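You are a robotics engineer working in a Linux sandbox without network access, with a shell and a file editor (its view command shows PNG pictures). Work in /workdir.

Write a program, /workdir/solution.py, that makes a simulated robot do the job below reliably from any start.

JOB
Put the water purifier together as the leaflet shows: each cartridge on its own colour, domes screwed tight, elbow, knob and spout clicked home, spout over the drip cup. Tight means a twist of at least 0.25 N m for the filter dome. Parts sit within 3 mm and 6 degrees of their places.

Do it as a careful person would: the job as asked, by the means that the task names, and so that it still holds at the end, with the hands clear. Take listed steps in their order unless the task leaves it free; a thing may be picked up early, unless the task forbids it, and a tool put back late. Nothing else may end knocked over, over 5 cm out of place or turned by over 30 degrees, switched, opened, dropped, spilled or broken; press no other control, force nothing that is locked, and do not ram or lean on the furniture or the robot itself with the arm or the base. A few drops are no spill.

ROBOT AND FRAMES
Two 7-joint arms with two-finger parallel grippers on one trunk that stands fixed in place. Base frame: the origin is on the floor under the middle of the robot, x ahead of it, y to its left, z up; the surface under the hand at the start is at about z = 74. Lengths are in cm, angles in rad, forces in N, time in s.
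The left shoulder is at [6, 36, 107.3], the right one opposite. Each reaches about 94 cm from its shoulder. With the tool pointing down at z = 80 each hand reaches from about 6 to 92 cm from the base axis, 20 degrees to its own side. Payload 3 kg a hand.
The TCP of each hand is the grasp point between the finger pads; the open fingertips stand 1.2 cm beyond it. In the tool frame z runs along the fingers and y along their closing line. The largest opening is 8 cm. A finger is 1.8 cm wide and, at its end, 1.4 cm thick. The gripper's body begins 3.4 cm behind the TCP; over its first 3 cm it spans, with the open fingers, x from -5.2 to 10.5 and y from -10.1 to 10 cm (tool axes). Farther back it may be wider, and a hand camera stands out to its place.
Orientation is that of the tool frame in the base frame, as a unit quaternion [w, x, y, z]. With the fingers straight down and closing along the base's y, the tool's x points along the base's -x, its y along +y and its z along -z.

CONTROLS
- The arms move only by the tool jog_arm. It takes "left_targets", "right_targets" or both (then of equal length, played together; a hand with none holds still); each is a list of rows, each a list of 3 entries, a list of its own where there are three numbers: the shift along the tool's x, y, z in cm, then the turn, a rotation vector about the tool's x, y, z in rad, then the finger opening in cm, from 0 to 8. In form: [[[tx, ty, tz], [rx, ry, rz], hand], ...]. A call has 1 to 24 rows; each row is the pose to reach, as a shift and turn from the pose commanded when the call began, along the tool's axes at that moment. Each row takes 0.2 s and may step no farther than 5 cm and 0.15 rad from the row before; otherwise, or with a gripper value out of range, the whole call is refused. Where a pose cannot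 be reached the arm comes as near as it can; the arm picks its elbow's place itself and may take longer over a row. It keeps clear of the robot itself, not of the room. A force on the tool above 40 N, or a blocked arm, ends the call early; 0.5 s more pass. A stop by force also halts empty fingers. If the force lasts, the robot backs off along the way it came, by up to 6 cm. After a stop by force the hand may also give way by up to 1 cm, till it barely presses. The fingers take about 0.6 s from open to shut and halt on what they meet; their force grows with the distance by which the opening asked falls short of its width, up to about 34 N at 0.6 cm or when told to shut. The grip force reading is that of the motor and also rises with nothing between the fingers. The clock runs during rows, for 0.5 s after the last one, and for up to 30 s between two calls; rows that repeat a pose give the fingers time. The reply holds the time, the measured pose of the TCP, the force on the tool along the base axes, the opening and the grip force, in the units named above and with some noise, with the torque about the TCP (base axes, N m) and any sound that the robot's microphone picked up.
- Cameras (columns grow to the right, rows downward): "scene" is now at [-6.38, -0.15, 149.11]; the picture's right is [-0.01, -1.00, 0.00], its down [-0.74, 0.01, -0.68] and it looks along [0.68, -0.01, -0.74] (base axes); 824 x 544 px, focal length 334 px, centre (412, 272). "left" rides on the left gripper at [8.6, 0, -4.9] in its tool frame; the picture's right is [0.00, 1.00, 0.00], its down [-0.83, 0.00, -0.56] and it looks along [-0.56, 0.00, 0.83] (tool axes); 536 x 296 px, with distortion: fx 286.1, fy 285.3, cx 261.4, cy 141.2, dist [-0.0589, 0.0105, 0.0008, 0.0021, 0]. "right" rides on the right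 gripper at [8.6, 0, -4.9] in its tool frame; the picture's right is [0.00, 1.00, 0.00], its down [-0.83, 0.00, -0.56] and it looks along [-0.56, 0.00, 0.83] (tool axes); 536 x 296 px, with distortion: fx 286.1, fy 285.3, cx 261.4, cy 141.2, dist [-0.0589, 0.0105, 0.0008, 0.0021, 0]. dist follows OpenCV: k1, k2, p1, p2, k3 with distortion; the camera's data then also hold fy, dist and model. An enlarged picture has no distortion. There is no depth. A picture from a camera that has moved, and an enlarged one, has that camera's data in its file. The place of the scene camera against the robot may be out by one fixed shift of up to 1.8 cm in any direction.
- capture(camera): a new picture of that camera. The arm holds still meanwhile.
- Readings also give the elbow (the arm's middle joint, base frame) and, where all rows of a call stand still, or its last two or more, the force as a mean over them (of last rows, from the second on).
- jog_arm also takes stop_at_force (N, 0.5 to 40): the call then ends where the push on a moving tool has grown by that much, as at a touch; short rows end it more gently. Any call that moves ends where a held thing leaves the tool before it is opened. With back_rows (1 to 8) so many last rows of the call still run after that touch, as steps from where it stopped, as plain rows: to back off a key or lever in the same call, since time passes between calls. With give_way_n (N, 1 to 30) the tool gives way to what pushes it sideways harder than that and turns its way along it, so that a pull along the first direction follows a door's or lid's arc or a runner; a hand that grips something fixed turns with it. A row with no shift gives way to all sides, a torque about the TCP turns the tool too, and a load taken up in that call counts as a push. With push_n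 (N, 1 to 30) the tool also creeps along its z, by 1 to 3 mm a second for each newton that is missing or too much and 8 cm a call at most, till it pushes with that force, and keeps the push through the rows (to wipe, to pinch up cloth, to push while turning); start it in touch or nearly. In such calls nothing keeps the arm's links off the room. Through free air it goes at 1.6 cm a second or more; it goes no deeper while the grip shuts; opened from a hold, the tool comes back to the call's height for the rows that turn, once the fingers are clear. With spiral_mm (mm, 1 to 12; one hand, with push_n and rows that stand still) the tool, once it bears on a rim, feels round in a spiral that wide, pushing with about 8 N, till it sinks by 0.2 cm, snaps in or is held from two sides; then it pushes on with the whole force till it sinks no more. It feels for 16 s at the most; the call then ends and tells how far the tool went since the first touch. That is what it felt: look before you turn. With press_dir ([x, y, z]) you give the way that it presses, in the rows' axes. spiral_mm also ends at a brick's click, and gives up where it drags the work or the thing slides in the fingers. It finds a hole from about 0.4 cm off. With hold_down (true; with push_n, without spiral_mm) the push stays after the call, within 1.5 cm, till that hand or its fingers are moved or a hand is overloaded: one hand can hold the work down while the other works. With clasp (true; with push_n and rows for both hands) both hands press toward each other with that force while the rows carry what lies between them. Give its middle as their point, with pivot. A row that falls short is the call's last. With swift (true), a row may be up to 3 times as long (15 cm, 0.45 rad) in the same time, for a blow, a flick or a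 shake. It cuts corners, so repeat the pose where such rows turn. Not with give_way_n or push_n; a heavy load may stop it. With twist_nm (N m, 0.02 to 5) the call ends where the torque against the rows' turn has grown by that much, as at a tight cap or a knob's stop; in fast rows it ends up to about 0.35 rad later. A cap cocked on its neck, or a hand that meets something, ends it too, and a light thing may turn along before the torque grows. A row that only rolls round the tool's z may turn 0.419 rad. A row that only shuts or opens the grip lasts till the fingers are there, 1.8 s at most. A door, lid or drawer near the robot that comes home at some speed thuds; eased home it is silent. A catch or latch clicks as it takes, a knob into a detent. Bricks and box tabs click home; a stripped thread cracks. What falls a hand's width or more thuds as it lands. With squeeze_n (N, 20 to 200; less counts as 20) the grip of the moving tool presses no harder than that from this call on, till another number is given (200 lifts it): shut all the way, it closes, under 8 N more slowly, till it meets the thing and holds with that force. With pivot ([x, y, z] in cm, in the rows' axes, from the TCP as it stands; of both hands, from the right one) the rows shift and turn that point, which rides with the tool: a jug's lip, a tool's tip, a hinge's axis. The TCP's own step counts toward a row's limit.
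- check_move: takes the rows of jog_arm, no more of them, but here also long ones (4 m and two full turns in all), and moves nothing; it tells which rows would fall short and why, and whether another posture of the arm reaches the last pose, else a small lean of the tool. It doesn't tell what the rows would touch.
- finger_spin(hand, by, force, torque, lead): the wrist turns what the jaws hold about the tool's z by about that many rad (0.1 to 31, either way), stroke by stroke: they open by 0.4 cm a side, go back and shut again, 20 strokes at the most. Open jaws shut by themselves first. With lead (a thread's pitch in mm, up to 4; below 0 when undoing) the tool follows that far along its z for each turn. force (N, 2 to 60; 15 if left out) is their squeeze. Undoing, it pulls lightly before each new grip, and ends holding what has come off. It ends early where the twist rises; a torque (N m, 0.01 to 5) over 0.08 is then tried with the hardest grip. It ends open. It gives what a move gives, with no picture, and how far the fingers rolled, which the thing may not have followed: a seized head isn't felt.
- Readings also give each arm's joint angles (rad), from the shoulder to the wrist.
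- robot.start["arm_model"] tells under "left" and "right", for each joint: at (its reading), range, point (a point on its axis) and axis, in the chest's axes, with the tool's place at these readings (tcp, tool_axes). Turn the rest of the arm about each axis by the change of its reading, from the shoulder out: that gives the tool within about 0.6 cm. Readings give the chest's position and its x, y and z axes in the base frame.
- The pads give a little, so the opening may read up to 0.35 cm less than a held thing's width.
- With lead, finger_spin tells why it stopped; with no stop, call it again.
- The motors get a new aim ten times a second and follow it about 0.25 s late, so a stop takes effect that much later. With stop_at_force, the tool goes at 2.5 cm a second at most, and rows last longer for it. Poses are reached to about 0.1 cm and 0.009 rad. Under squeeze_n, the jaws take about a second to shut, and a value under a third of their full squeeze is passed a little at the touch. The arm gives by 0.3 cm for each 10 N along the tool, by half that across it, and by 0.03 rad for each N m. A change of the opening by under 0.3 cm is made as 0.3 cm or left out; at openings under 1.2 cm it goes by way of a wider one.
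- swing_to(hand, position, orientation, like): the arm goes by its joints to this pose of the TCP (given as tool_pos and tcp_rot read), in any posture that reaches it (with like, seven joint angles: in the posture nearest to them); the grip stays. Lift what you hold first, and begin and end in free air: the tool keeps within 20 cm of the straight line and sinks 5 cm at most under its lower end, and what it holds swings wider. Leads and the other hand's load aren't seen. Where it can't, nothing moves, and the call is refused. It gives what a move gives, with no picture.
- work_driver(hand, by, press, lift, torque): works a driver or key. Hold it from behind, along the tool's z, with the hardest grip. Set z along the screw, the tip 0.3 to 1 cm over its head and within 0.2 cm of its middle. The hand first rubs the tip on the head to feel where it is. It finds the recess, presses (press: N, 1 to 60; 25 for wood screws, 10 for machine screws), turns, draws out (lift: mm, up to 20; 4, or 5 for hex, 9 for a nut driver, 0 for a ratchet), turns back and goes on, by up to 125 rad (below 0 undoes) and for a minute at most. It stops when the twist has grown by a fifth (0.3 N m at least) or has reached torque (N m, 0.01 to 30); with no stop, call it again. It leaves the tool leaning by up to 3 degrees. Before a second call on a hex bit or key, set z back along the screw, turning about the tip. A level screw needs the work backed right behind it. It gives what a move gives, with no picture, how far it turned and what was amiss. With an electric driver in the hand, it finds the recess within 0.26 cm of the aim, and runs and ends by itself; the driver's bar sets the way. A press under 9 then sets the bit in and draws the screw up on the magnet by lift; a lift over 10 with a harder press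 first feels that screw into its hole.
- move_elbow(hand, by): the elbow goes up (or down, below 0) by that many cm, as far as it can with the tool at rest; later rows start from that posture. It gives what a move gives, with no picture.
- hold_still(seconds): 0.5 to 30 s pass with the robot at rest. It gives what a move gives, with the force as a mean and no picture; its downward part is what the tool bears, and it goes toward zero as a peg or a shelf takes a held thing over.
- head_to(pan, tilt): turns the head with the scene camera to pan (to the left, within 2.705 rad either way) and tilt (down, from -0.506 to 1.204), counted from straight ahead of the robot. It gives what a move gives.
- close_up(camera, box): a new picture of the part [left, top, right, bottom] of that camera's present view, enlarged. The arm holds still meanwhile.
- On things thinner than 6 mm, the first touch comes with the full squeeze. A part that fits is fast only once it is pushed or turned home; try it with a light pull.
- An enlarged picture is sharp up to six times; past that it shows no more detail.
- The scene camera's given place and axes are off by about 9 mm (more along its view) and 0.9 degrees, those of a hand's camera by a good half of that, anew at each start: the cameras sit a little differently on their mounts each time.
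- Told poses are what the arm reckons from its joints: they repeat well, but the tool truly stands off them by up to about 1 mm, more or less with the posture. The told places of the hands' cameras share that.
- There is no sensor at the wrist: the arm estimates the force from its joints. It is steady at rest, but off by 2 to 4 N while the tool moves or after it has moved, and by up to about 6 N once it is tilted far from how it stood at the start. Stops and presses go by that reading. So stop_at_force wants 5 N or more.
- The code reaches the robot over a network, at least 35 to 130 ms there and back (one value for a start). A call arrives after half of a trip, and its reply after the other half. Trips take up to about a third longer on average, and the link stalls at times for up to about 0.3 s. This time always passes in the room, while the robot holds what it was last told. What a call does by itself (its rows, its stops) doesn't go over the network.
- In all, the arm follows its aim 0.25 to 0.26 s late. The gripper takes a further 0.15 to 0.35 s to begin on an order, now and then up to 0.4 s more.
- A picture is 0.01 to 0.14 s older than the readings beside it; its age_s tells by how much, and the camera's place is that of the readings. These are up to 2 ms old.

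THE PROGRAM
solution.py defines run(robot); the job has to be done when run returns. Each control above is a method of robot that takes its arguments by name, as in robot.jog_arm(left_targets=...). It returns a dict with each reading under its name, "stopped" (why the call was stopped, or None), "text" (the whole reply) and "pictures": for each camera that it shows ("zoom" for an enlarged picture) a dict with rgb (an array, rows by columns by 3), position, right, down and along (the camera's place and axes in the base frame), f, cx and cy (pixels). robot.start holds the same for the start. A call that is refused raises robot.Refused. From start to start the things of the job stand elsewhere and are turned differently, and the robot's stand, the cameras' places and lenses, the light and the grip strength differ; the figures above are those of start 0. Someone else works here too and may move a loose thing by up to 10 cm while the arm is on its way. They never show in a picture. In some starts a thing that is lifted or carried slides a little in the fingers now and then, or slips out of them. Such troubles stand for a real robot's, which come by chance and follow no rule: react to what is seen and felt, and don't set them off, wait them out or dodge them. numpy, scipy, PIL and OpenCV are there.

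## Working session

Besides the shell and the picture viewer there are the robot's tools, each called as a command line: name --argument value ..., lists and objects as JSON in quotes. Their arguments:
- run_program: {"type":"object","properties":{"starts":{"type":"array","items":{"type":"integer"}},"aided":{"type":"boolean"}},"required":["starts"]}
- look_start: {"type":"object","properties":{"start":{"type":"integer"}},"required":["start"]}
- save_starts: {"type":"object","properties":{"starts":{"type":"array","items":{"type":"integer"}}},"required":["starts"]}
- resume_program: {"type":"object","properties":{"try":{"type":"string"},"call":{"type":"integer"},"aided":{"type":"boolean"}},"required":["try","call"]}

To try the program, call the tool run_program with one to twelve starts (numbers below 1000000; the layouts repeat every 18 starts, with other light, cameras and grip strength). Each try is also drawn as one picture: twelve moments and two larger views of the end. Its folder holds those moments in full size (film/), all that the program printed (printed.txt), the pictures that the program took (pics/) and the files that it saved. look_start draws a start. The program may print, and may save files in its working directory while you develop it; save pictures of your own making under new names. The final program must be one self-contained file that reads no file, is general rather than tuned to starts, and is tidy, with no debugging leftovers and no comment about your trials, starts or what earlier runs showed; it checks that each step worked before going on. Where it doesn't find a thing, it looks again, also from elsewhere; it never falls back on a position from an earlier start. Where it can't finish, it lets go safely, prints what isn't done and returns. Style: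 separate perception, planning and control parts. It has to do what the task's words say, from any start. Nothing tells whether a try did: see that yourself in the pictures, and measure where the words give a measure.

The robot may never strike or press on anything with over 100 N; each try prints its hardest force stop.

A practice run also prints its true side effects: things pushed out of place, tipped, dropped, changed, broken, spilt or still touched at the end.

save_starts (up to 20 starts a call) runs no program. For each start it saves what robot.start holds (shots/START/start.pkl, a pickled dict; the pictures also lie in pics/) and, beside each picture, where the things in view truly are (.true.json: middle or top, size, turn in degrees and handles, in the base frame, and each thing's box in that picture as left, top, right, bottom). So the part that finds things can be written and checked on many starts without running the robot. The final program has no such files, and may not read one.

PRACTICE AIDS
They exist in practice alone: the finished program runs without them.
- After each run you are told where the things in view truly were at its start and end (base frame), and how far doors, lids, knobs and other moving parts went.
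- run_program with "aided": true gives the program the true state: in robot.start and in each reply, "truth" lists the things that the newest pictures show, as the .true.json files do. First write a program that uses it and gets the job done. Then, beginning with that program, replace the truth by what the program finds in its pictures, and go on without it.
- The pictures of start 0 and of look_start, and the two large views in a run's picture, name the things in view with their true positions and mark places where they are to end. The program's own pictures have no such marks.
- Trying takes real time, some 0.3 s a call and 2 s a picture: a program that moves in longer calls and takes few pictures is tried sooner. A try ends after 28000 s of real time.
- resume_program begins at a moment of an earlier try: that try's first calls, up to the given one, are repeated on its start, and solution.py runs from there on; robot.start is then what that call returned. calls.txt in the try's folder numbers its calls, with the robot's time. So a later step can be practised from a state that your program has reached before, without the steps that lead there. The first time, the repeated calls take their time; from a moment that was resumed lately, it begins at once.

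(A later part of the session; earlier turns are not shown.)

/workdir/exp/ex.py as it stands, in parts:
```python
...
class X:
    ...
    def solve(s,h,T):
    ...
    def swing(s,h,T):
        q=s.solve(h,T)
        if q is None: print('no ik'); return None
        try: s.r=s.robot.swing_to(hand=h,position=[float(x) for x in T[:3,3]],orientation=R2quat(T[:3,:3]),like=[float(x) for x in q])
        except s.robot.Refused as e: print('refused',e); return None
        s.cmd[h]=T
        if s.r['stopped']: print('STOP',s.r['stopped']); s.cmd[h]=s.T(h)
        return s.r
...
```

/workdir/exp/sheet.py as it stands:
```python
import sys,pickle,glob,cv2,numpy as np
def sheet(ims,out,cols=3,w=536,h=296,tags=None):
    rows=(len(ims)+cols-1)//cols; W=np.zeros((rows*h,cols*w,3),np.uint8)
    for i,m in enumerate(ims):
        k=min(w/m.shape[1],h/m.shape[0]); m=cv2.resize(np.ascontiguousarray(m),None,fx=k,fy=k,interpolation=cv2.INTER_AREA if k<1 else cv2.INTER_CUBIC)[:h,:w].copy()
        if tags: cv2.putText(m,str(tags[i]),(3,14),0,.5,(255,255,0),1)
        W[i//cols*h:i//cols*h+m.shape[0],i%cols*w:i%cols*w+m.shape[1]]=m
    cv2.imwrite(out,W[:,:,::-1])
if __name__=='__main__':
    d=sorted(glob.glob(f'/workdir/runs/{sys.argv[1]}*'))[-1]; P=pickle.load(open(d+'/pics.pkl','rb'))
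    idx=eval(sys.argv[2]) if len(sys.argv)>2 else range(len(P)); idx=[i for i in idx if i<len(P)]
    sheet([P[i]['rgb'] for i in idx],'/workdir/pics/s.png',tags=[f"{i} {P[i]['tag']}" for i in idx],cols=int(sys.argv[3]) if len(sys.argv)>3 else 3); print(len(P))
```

View /workdir/pics/s1.png

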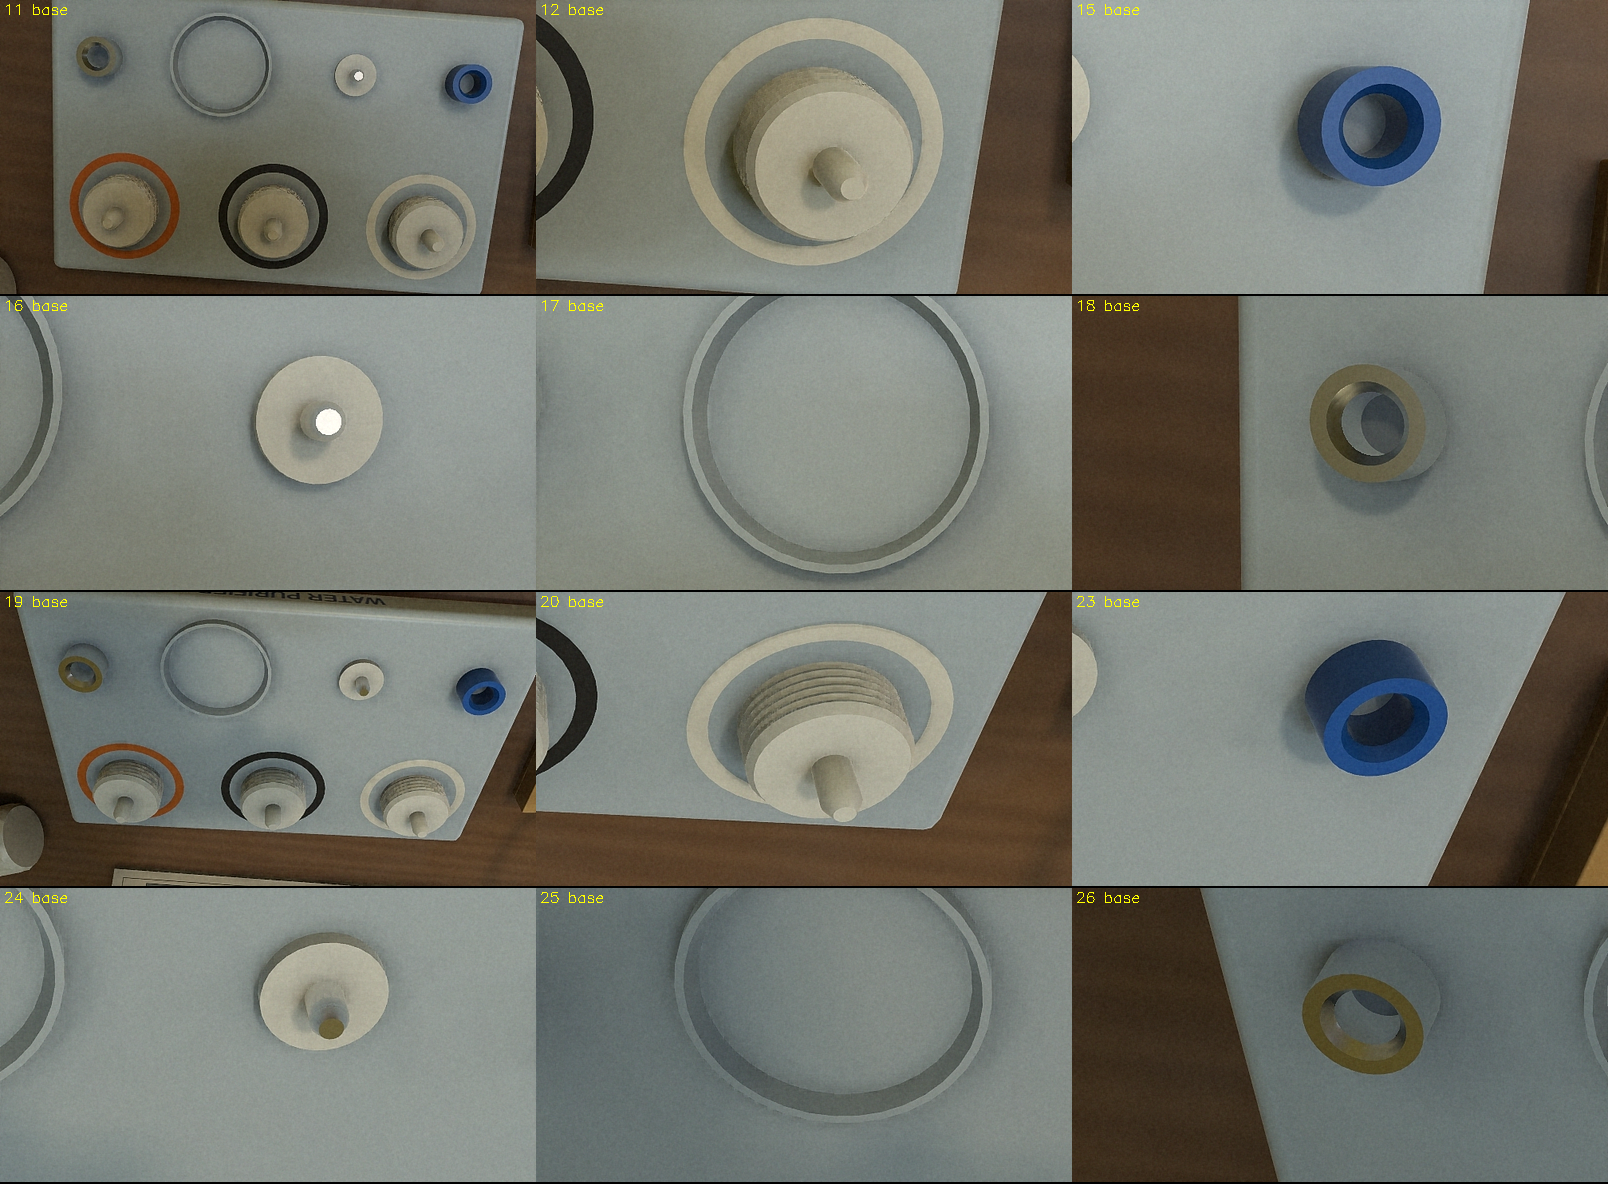

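View /workdir/pics/s.png

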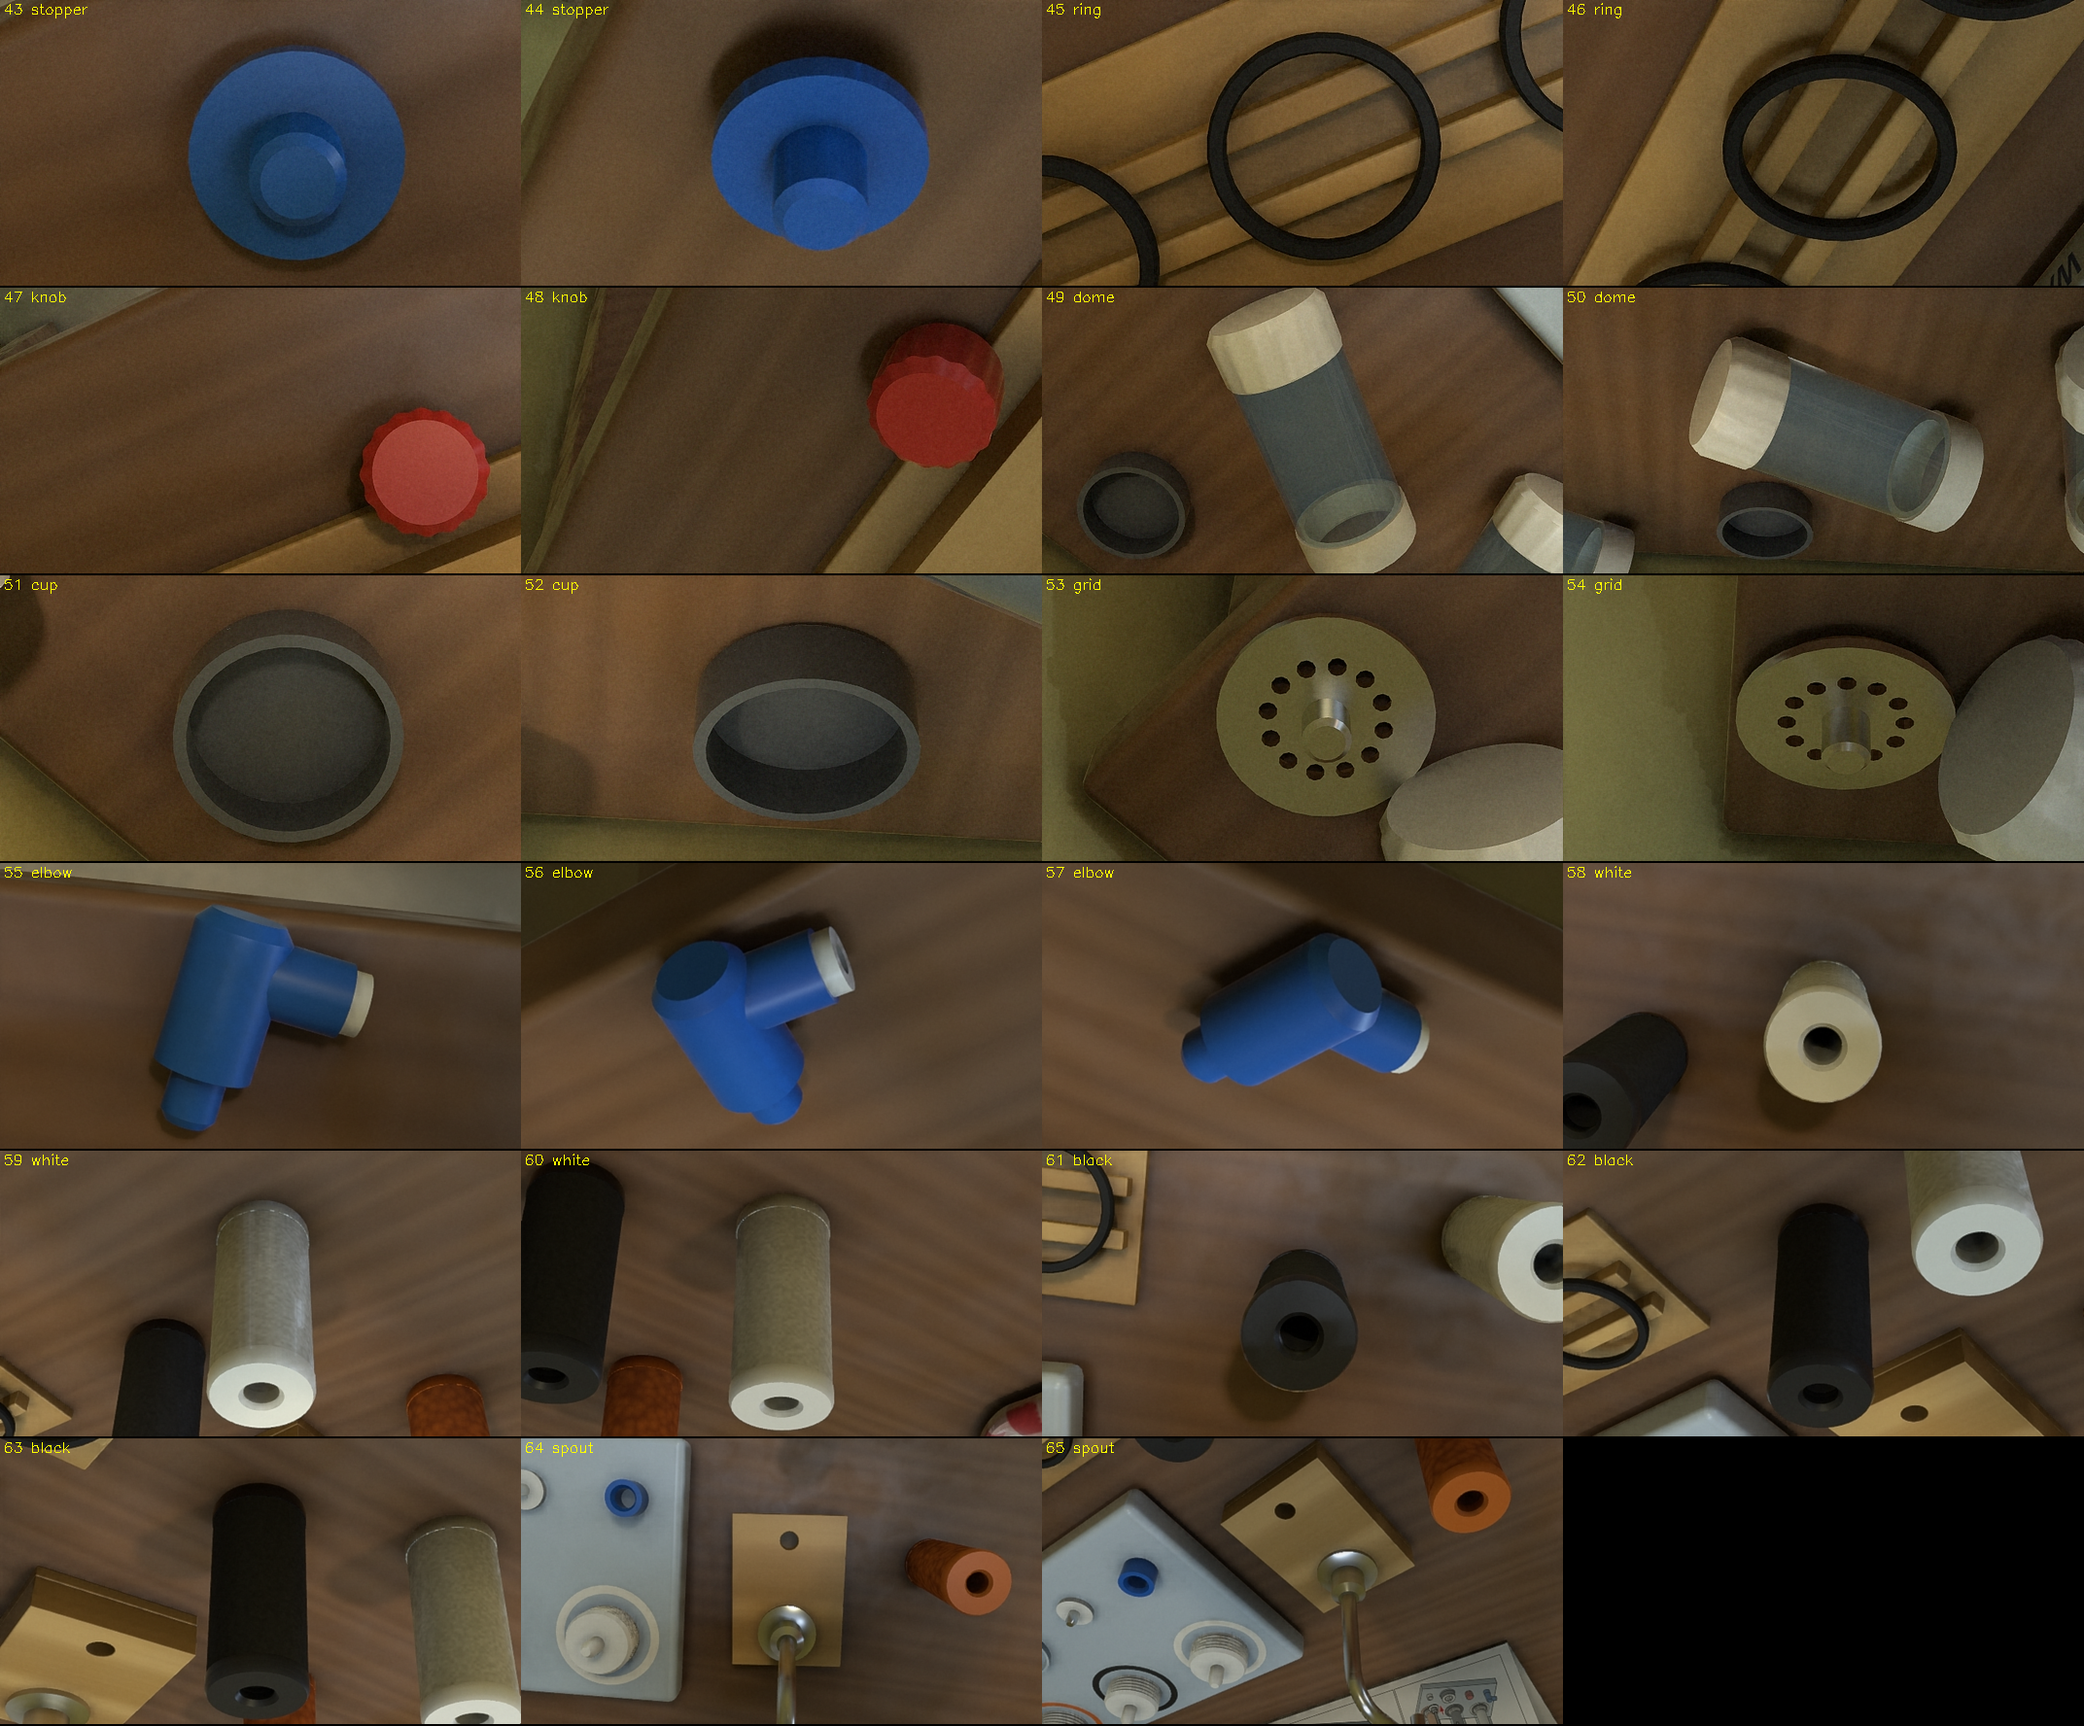

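```bash
cd /workdir
cat > src/a_maths.py <<'E'
import itertools

import cv2
import numpy as np
from scipy.spatial.transform import Rotation

# ======================================================================================
# Geometry helpers (lengths in cm, angles in rad, poses as 4 x 4 matrices)
# ======================================================================================

EX, EY, EZ = np.eye(3)
TABLE_Z = 74.0
HANDS = ("left", "right")


def norm(v):
    return np.sqrt(np.sum(np.square(v), axis=-1))


def unit(v):
    v = np.asarray(v, float)
    return v / np.maximum(norm(v), 1e-12)[..., None]


def turn(vector):
    """Rotation matrices of rotation vectors."""
    return Rotation.from_rotvec(np.array(vector, float)).as_matrix()


def turn_vector(matrix):
    """Rotation vectors of rotation matrices."""
    return Rotation.from_matrix(np.array(matrix)).as_rotvec()


def pose(place=(0, 0, 0), axes=np.eye(3)):
    place, axes = np.asarray(place, float), np.asarray(axes, float)
    out = np.zeros(np.broadcast_shapes(place.shape[:-1], axes.shape[:-2]) + (4, 4))
    out[..., :3, :3], out[..., :3, 3], out[..., 3, 3] = axes, place, 1.0
    return out


def spin(angle, axis=EZ):
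    """Poses that only turn about an axis through the origin."""
    return pose(axes=turn(np.multiply.outer(angle, axis)))


def inverse(frame):
    back = np.swapaxes(frame[..., :3, :3], -1, -2)
    return pose(-(back @ frame[..., :3, 3:])[..., 0], back)


def apply(frame, points):
    """Points (n x 3) carried by one pose or by a stack of poses."""
    points = np.asarray(points, float)
    moved = points @ np.swapaxes(frame[..., :3, :3], -1, -2)
    return moved + (frame[..., :3, 3] if points.ndim == 1 else frame[..., None, :3, 3])


def frame_along(axis, origin=(0, 0, 0)):
    """A pose whose z runs along the axis."""
    z = unit(axis)
    x = unit(np.cross(EY if abs(z[1]) < 0.9 else EZ, z))
    return pose(origin, np.column_stack([x, np.cross(z, x), z]))


def nudged(frame, step, centre=None):
    """The pose after a shift (first three numbers) and a turn about the centre (last three)."""
    centre = frame[:3, 3] if centre is None else centre
    rotation = turn(step[3:])
    return pose(centre + step[:3] - rotation @ centre, rotation) @ frame


def blend(start, end, shares):
    """Poses on the straight way between two poses."""
    shares = np.asarray(shares, float)[:, None]
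    twist = turn_vector(end[:3, :3] @ start[:3, :3].T)
    return pose(start[:3, 3] + shares * (end[:3, 3] - start[:3, 3]), turn(shares * twist) @ start[:3, :3])


def angle_between(a, b):
    return np.arccos(np.clip(np.sum(unit(a) * unit(b), axis=-1), -1, 1))


def wrapped(angle):
    return (angle + np.pi) % (2 * np.pi) - np.pi


def ramp(value, zero, one):
    """0 at the one bound, 1 at the other, straight in between."""
    return np.clip((value - zero) / (one - zero), 0, 1)
E
cat > src/b_shape.py <<'E'
# ======================================================================================
# Shapes: turned solids and boxes, with what a camera sees of them
# ======================================================================================


class Shape:
    """A rigid body built of turned profiles and boxes, in its own frame."""

    def __init__(self, name):
        self.name = name
        self.cones = np.zeros((0, 11))     # origin, axis, r0, z0, r1, z1, opaque
        self.boxes = []                    # (low corner, high corner)
        self.edge_points = np.zeros((0, 3))
        self.edge_tangents = np.zeros((0, 3))
        self.edge_inward = np.zeros((0, 3))
        self.skin_points = np.zeros((0, 3))
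        self.skin_colours = []
        self.solids = []                   # (frame, half sizes, corner radius) for keeping clear
        self.core = []                     # (point, colour): seen in that colour from all sides
        self.rims = []

    def _edges(self, points, tangents):
        self.edge_points = np.vstack([self.edge_points, points])
        self.edge_tangents = np.vstack([self.edge_tangents, tangents])

    def _skin(self, points, colour):
        if colour:
            self.skin_points = np.vstack([self.skin_points, points])
            self.skin_colours += [colour] * len(points)

    def circle(self, radius, z, frame=np.eye(4)):
        angles = np.linspace(0, 2 * np.pi, int(np.clip(radius * 18, 14, 48)), endpoint=False) + z
        outward = np.column_stack([np.cos(angles), np.sin(angles), 0 * angles])
        self.rims.append((radius, z, frame, len(self.edge_points), len(angles)))
        self._edges(apply(frame, radius * outward + z * EZ), np.cross(EZ, outward) @ frame[:3, :3].T)
        return self

    def lathe(self, profile, colour=None, frame=np.eye(4), soft=(), opaque=True):
        """Adds a profile of (radius, z) points; the corners listed in soft show no edge."""
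        for index, (radius, z) in enumerate(profile):
            if radius > 0 and index not in soft:
                self.circle(radius, z, frame)
        for (r0, z0), (r1, z1) in zip(profile, profile[1:]):
            self.cones = np.vstack([self.cones, [*frame[:3, 3], *frame[:3, 2], r0, z0, r1, z1, opaque]])
            length = np.hypot(r1 - r0, z1 - z0)
            if length > 0.3:
                count = int(np.clip(3 * length * (r0 + r1), 6, 40))
                share, angles = np.linspace(0.2, 0.8, count), 2.4 * np.arange(count)
                radii = r0 + share * (r1 - r0)
                points = np.column_stack([radii * np.cos(angles), radii * np.sin(angles), z0 + share * (z1 - z0)])
                self._skin(apply(frame, points), colour)
        return self

    def line(self, start, end, spacing=1.0):
        start, end = np.asarray(start, float), np.asarray(end, float)
        count = max(int(norm(end - start) / spacing), 1)
        shares = (np.arange(count)[:, None] + 0.5) / count
        self._edges(start + shares * (end - start), np.tile(unit(end - start), (count, 1)))
        return self

    def box(self, low, high, colour=None, outline=True):
        low, high = np.asarray(low, float), np.asarray(high, float)
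        self.boxes.append((low, high))
        self.solids.append((pose((low + high) / 2), (high - low) / 2, 0.0))
        corners = [(low[0], low[1]), (high[0], low[1]), (high[0], high[1]), (low[0], high[1])]
        for a, b in zip(corners, corners[1:] + corners[:1]) if outline else ():
            self.line((*a, high[2]), (*b, high[2]))
        xs, ys = (np.linspace(low[i], high[i], int((high[i] - low[i]) / 2.5) + 3)[1:-1] for i in (0, 1))
        self._skin(np.array([(x, y, high[2]) for x in xs for y in ys]), colour)
        return self

    def cylinder(self, radius, low, high, frame=np.eye(4)):
        """Adds a solid to keep clear of."""
        self.solids.append((frame @ pose((0, 0, (low + high) / 2)), np.array([0, 0, (high - low) / 2]), radius))
        return self

    def finish(self):
        extent = np.vstack([self.edge_points, self.skin_points] + [np.array(b) for b in self.boxes])
        self.centre = (extent.min(0) + extent.max(0)) / 2
        self.size = norm(extent - self.centre).max() + 0.3
        self.skin_colours = np.array(self.skin_colours)
        return self

    def outline(self, eye):
        """Points and tangents of all edges, with the limbs of the round parts as seen from the eye."""
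        points, tangents = [self.edge_points], [self.edge_tangents]
        for cone in self.cones:
            origin, axis, (r0, z0, r1, z1) = cone[:3], cone[3:6], cone[6:10]
            if abs(z1 - z0) < 0.35:
                continue
            height = (eye - origin) @ axis
            radial = eye - origin - height * axis
            cosine = (r0 + (r1 - r0) * (height - z0) / (z1 - z0)) / max(norm(radial), 1e-6)
            if abs(cosine) > 0.95:
                continue
            count = int(np.clip(abs(z1 - z0) / 0.3, 2, 16))
            shares = (np.arange(count)[:, None] + 0.5) / count
            for side in (-1, 1):
                out = cosine * unit(radial) + side * np.sqrt(1 - cosine ** 2) * np.cross(axis, unit(radial))
                start, end = origin + r0 * out + z0 * axis, origin + r1 * out + z1 * axis
                points.append(start + shares * (end - start))
                tangents.append(np.tile(unit(end - start), (count, 1)))
        return np.vstack(points), np.vstack(tangents)

    def hides(self, points, eye, slack=0.12):
        """Which of the points the shape hides from the eye."""
        length = norm(eye - points)
        rays = (eye - points) / length[:, None]
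        hidden = np.zeros(len(points), bool)
        cones = self.cones[self.cones[:, 10] > 0]
        with np.errstate(divide="ignore", invalid="ignore"):
            if len(cones):
                axis, (r0, z0, r1, z1) = cones[:, 3:6], cones[:, 6:10].T
                offset = points[:, None] - cones[:, :3]
                z, dz = np.einsum("psk,sk->ps", offset, axis), rays @ axis.T
                a, b = 1 - dz ** 2, np.einsum("psk,pk->ps", offset, rays) - z * dz
                c = np.einsum("psk,psk->ps", offset, offset) - z ** 2
                flat = np.abs(z1 - z0) < 1e-6
                t = (z0 - z) / dz
                reach = np.sqrt(np.maximum(a * t ** 2 + 2 * b * t + c, 0))
                hit = flat & (t > slack) & (t < length[:, None]) & ((reach - r0) * (reach - r1) < 0)
                slope = (r1 - r0) / np.where(flat, 1, z1 - z0)
                radius = r0 + slope * (z - z0)
                a, b, c = a - (slope * dz) ** 2, b - radius * slope * dz, c - radius ** 2
                root = np.sqrt(b * b - a * c)
                for t in ((-b - root) / a, (-b + root) / a):
                    level = z + t * dz
                    hit |= ~flat & (t > slack) & (t < length[:, None]) & ((level - z0) * (level - z1) < 0)
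                hidden |= hit.any(1)
            for low, high in self.boxes:
                first, second = (low - points) / rays, (high - points) / rays
                enter, leave = np.minimum(first, second).max(1), np.maximum(first, second).min(1)
                hidden |= (enter < leave) & (leave > slack) & (enter < length)
        return hidden
E
cat > exp/dev.py <<'E'
"""loads src/*.py into one namespace"""
import glob,pickle,os,sys,time
for _f in sorted(glob.glob('/workdir/src/*.py')):
    exec(compile(open(_f).read(),_f,'exec'),globals())
np.set_printoptions(precision=3,suppress=True,linewidth=170)
sys.path.insert(0,'/workdir/exp')
from sheet import sheet
def rundir(n): return sorted(glob.glob(f'/workdir/runs/{int(n):03d}_*'))[-1]
def pics_of(n): return pickle.load(open(rundir(n)+'/pics.pkl','rb'))
E
cat > exp/meas.py <<'E'
"""measuring tools: bundle fit of dimensions"""
from dev import *
from scipy.optimize import least_squares
from scipy.ndimage import map_coordinates
def told(p): return pose(p['position'],Rotation.from_matrix(np.column_stack([p['right'],p['down'],p['along']])).as_matrix())
OFF=[-0.5]
def proj(p,C,P):
    x=apply(inverse(C),P); return x[:,:2]/x[:,2:]*p['f']+[p['cx']+OFF[0],p['cy']+OFF[0]]
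def six(v): return pose(v[:3],turn(v[3:]))
def img(p):
    if 'im' not in p: p['im']=cv2.GaussianBlur(np.log(p['rgb'].astype(np.float32)+20),(0,0),.8)
    return p['im']
def search(p,uv,n,L):
    t=np.arange(-L-1,L+1.01,.5); tg=n[:,::-1]*[1,-1]; prof=0
    for k in(-2,-1,0,1,2):
        g=(uv[:,None]+t[None,:,None]*n[:,None]+k*tg[:,None]).astype(np.float32)
        prof=prof+cv2.remap(img(p),g[...,0],g[...,1],cv2.INTER_LINEAR,borderMode=cv2.BORDER_REPLICATE)/5
    g=norm(prof[:,2:]-prof[:,:-2]); t=t[1:-1]
    pk=(g[:,1:-1]>=g[:,2:])&(g[:,1:-1]>g[:,:-2]); sc=np.where(pk,np.sqrt(g[:,1:-1])*np.exp(-.5*(t[1:-1]/(L*.7))**2),0)
    j=sc.argmax(1)+1; i=np.arange(len(j)); a,b,c=g[i,j-1],g[i,j],g[i,j+1]
    return t[j]+.5*np.clip(.5*(a-c)/(a-2*b+c-1e-9),-1,1),np.where(sc.max(1)>0,b,0)
def edges(sh,T,p,C):
    eye=apply(inverse(T),C[:3,3]); P,tg=sh.outline(eye); W=apply(T,P); uv=proj(p,C,W); d=unit(proj(p,C,apply(T,P+.01*tg))-uv)
    h,w=p['rgb'].shape[:2]; ok=(uv>4).all(1)&(uv<[w-4,h-4]).all(1)&~sh.hides(P,eye)
    return P,uv,d[:,::-1]*[1,-1],ok
def overlay(p,items,C,k=2,flip=False):
    m=cv2.resize(p['rgb'],None,fx=k,fy=k,interpolation=cv2.INTER_CUBIC)
    m=np.clip(m.astype(float)*170/np.percentile(m,97),0,255).astype(np.uint8)
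    for sh,T in items:
        P,uv,n,ok=edges(sh,T,p,C)
        for u in uv[ok]: cv2.circle(m,tuple(np.round(((u+.5)*k-.5)*4).astype(int)),4,(0,255,0),-1,cv2.LINE_AA,2)
    return m
def bundle(build,x0,pics,Ls,sig=None,verbose=True):
    """build(x)->(list of (shape,T), fix function cam->4x4); fits x. point counts must not depend on x"""
    x=np.array(x0,float); sig=np.ones(len(x))*1. if sig is None else np.array(sig,float)
    def allpts(x):
        items,fix=build(x); out=[]
        for p in pics:
            C=told(p)@fix(p)
            for sh,T in items(p):
                P,_=sh.outline(apply(inverse(T),C[:3,3])); out.append(proj(p,C,apply(T,P)))
        return out
    for L in Ls:
        items,fix=build(x); obs=[]
        for p in pics:
            C=told(p)@fix(p)
            for sh,T in items(p):
                P,uv,n,ok=edges(sh,T,p,C); s=p['f']/norm(T[:3,3]-C[:3,3])
                if ok.sum()==0: obs.append((ok,uv[ok],n[ok],np.zeros(0),s)); continue
                t,g=search(p,uv[ok],n[ok],max(2,int(L*s))); obs.append((ok,uv[ok]+t[:,None]*n[ok],n[ok],ramp(g,.025,.12),s))
        def res(x):
            return np.concatenate([np.sum((u[ok]-q)*n,1)/s if len(u)==len(ok) else np.zeros(ok.sum()) for u,(ok,q,n,w,s) in zip(allpts(x),obs)])
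        w0=np.concatenate([o[3] for o in obs]); r=res(x); J=np.array([(res(x+1e-4*e)-r)/1e-4 for e in np.eye(len(x))]).T
        J[np.abs(J)>500]=0; d=np.zeros(len(x))
        for k in range(8):
            e=r+J@d; w=w0/(1+(e/max(L*(.6 if k<3 else .25),.012))**2)**2/.03**2
            H=J.T@(J*w[:,None])+np.diag(1/sig**2); d=-np.linalg.solve(H,J.T@(w*r)+(x-x0)/sig**2)
        x=x+d
    if verbose: print('n',len(r),'med|e|',np.median(np.abs(e[w0>.5])))
    return x,np.sqrt(np.diag(np.linalg.inv(H)))
E
sed -i 's/int(np.clip(radius \* 18, 14, 48))/self.round_count(radius)/; s/int(np.clip(abs(z1 - z0) \/ 0.3, 2, 16))/self.limb_count(abs(z1 - z0))/' src/b_shape.py
python3 - <<'E'
s=open('/workdir/src/b_shape.py').read()
s=s.replace("    def _edges(","""    @staticmethod
    def round_count(radius):
        return int(np.clip(radius * 18, 14, 48))

    @staticmethod
    def limb_count(length):
        return int(np.clip(length / 0.3, 2, 16))

    def _edges(""",1)
open('/workdir/src/b_shape.py','w').write(s)
E
cat >> exp/meas.py <<'E'
Shape.round_count=staticmethod(lambda r:48); Shape.limb_count=staticmethod(lambda l:8)
E
cat > exp/m1.py <<'E'
from meas import *
P=pics_of(5); pics=P[11:43]
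names='x y yaw z fx fy fz rx ry rz nx ny ro ri'.split()
def build(x):
    d=dict(zip(names,x)); s=Shape('b')
    for k in(-1,0,1):
        F=pose((k*d['nx'],d['ny'],0)); s.circle(d['ro'],2.4,F).circle(d['ri'],2.4,F).lathe([(2.3,2.4),(2.3,4.4),(0,4.4)],frame=F,soft=(0,1))
    s.cones[:,10]=1
    T=pose((d['x'],d['y'],d['z']))@spin(d['yaw'])
    return (lambda p:[(s,T)]),(lambda p:six(x[4:10]))
x0=[67,-18.6,np.radians(-94),74,0,0,0,0,0,0,10,4.5,3.7,3.1]
it,fx=build(np.array(x0))
sheet([overlay(p,it(p),told(p)) for p in (P[11],P[19],P[27],P[35])],'/workdir/pics/s.png',2,800,440)
E
cd exp; python3 m1.py
```

```text
(no output)
```

View /workdir/pics/s.png

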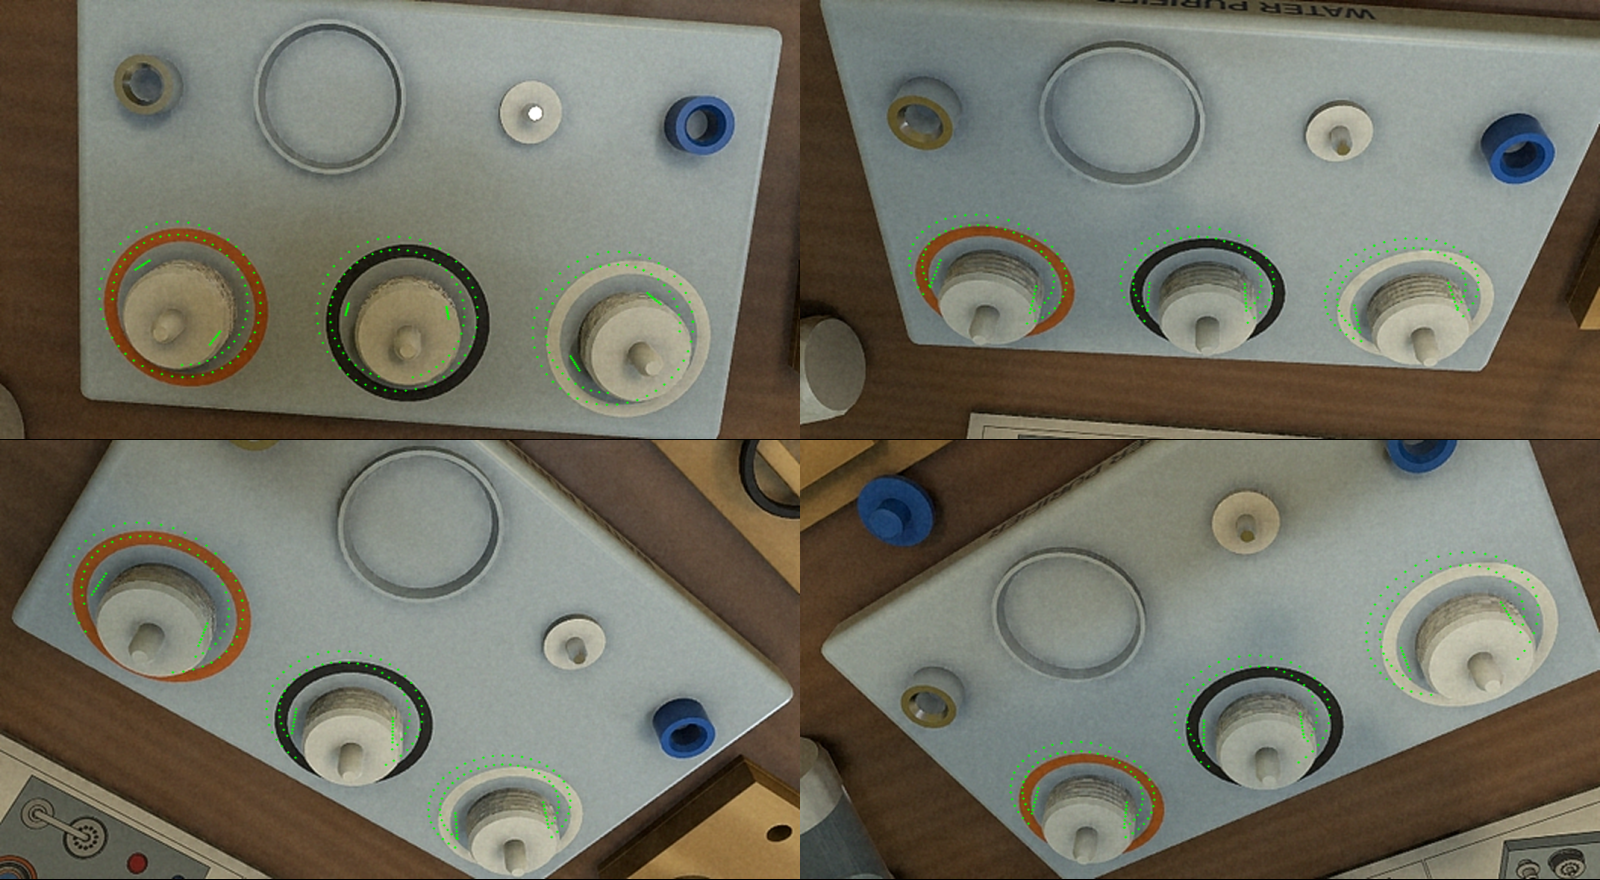

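```bash
cd /workdir/exp; cat > m1.py <<'E'
from meas import *
P=pics_of(5); pics=P[11:43]
cl={11:((0,0),dict(o=(186,307),k=(408,322),w=(629,338),st=(535,113),bl=(704,124),sp=(143,84),cu=(330,95),kp=(406,350),wp=(652,369),op=(160,329))),
19:((800,0),dict(st=(1343,148),bl=(1519,161),sp=(919,122),cu=(1122,117),kp=(1207,349),wp=(1429,361),op=(982,341))),
27:((0,440),dict(st=(577,664),bl=(686,736),cu=(418,528),kp=(349,781),op=(139,656))),
35:((800,440),dict(st=(1249,535),sp=(926,707),cu=(1069,620),kp=(1267,777),wp=(1493,688),op=(1085,846)))}
ks='o k w st bl sp cu kp wp op'.split()
T0=pose((67,-18.6,74))@spin(np.radians(-94))
def res(x):
    out=[x[:3]/.5,x[3:6]/.01]
    for i,(o,d) in cl.items():
        for k,u in d.items():
            j=6+3*ks.index(k); out.append(proj(P[i],told(P[i])@six(x[:6]),apply(T0,x[None,j:j+3]))[0]-((np.array(u)-o+.5)/1.4925-.5))
    for k in 'okw': out.append([(x[6+3*ks.index(k)+2]-2.4)/.1])
    out.append([(x[6+3*ks.index('kp')+2]-6.2)/.03])
    return np.concatenate(out)
r=least_squares(res,np.r_[np.zeros(6),np.tile([0,0,3.],10)]); print(r.x[:6],np.abs(r.fun).max())
for i,k in enumerate(ks): print(k,r.x[6+3*i:9+3*i])
E
python3 m1.py
```

```text
[-0.077 -0.33   0.452 -0.006 -0.009  0.013] 4.545385639891322
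o [10.029  4.511  2.4  ]
k [-0.093  4.651  2.4  ]
w [-10.21    4.842   2.4  ]
st [-4.715 -5.077  4.365]
bl [-11.507  -5.051   4.414]
sp [11.248 -5.404  4.272]
cu [ 3.818 -5.283  3.142]
kp [-0.052  4.573  6.215]
wp [-9.954  4.78   6.336]
op [9.886 4.422 5.97 ]
```

```bash
cd /workdir/exp; cat > m2.py <<'E'
from meas import *
P=pics_of(5); pics=P[11:43]
D=dict(x=67,y=-18.6,yaw=np.radians(-94.9),z=74,fx=-.08,fy=-.33,fz=.45,rx=-.006,ry=-.009,rz=.013,nx=10,ny=4.65,ro=3.7,ri=3.1,
 nr=2.05,nz=4.4,pr=.3,pz=6.2,bx=-11.45,by=-5.2,br=1.3,bi=.9,bz=4.2,sx=-4.65,sy=-5.15,dr=1.3,dz=2.8,tr=.25,tz=4.3,cx=3.9,cy=-5.2,cr=3.15,ci=2.95,cz=3.1,ux=11.35,uy=-5.2,ur=1.2,ui=.85,uz=4.2)
names=list(D)
def build(x):
    d=dict(zip(names,x)); s=Shape('b')
    for k in(-1,0,1):
        F=pose((k*d['nx'],d['ny'],0)); s.circle(d['ro'],2.4,F).circle(d['ri'],2.4,F).lathe([(2.3,2.4),(2.3,d['nz']-.2),(d['nr'],d['nz']),(0,d['nz'])],frame=F,soft=(0,1))
        s.lathe([(.55,d['nz']),(.55,5.7),(d['pr'],d['pz']),(0,d['pz'])],frame=F,soft=(0,1))
    s.lathe([(d['br'],2.4),(d['br'],d['bz']),(d['bi'],d['bz']),(.65,d['bz']-.3),(.65,2.4)],frame=pose((d['bx'],d['by'],0)),soft=(3,4))
    s.lathe([(d['ur'],2.4),(d['ur'],d['uz']),(d['ui'],d['uz']),(.65,d['uz']-.3),(.65,2.4)],frame=pose((d['ux'],d['uy'],0)),soft=(0,3,4))
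    s.lathe([(d['dr'],2.4),(d['dr'],d['dz']),(.4,d['dz']),(.4,4),(d['tr'],d['tz']),(0,d['tz'])],frame=pose((d['sx'],d['sy'],0)),soft=(2,3))
    s.lathe([(d['cr'],2.4),(d['cr'],d['cz']),(d['ci'],d['cz']),(2.8,2.4)],frame=pose((d['cx'],d['cy'],0)),soft=(0,3))
    s.cones[:,10]=1
    T=pose((d['x'],d['y'],d['z']))@spin(d['yaw'])
    return (lambda p:[(s,T)]),(lambda p:six(x[4:10]))
x0=np.array(list(D.values())); sig=np.ones(len(x0))*.3; sig[:2]=.01
x,sd=bundle(build,x0,pics,[.3,.25,.15,.1,.06,.06],sig)
print({k:round(v,3) for k,v in zip(names,x.tolist())})
it,fx=build(x); pickle.dump(x,open('m2.pkl','wb'))
sheet([overlay(P[i],it(0),told(P[i])@fx(0)) for i in (20,23,24,25,26,35)],'/workdir/pics/s.png',2,800,440)
E
time python3 m2.py
```

```text
n 9265 med|e| 0.009623775217248418
{'x': 66.999, 'y': -18.613, 'yaw': -1.644, 'z': 74.388, 'fx': -0.308, 'fy': -0.207, 'fz': 0.038, 'rx': 0.0, 'ry': -0.006, 'rz': 0.001, 'nx': 10.091, 'ny': 4.586, 'ro': 3.72, 'ri': 3.127, 'nr': 2.118, 'nz': 4.195, 'pr': 0.293, 'pz': 5.811, 'bx': -11.599, 'by': -5.319, 'br': 1.206, 'bi': 0.861, 'bz': 3.816, 'sx': -4.544, 'sy': -5.32, 'dr': 1.309, 'dz': 2.808, 'tr': 0.248, 'tz': 3.918, 'cx': 4.07, 'cy': -5.222, 'cr': 3.162, 'ci': 3.162, 'cz': 2.618, 'ux': 11.6, 'uy': -5.313, 'ur': 1.21, 'ui': 0.865, 'uz': 3.809}
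real	0m17.022s
user	0m16.845s
sys	0m0.268s
```

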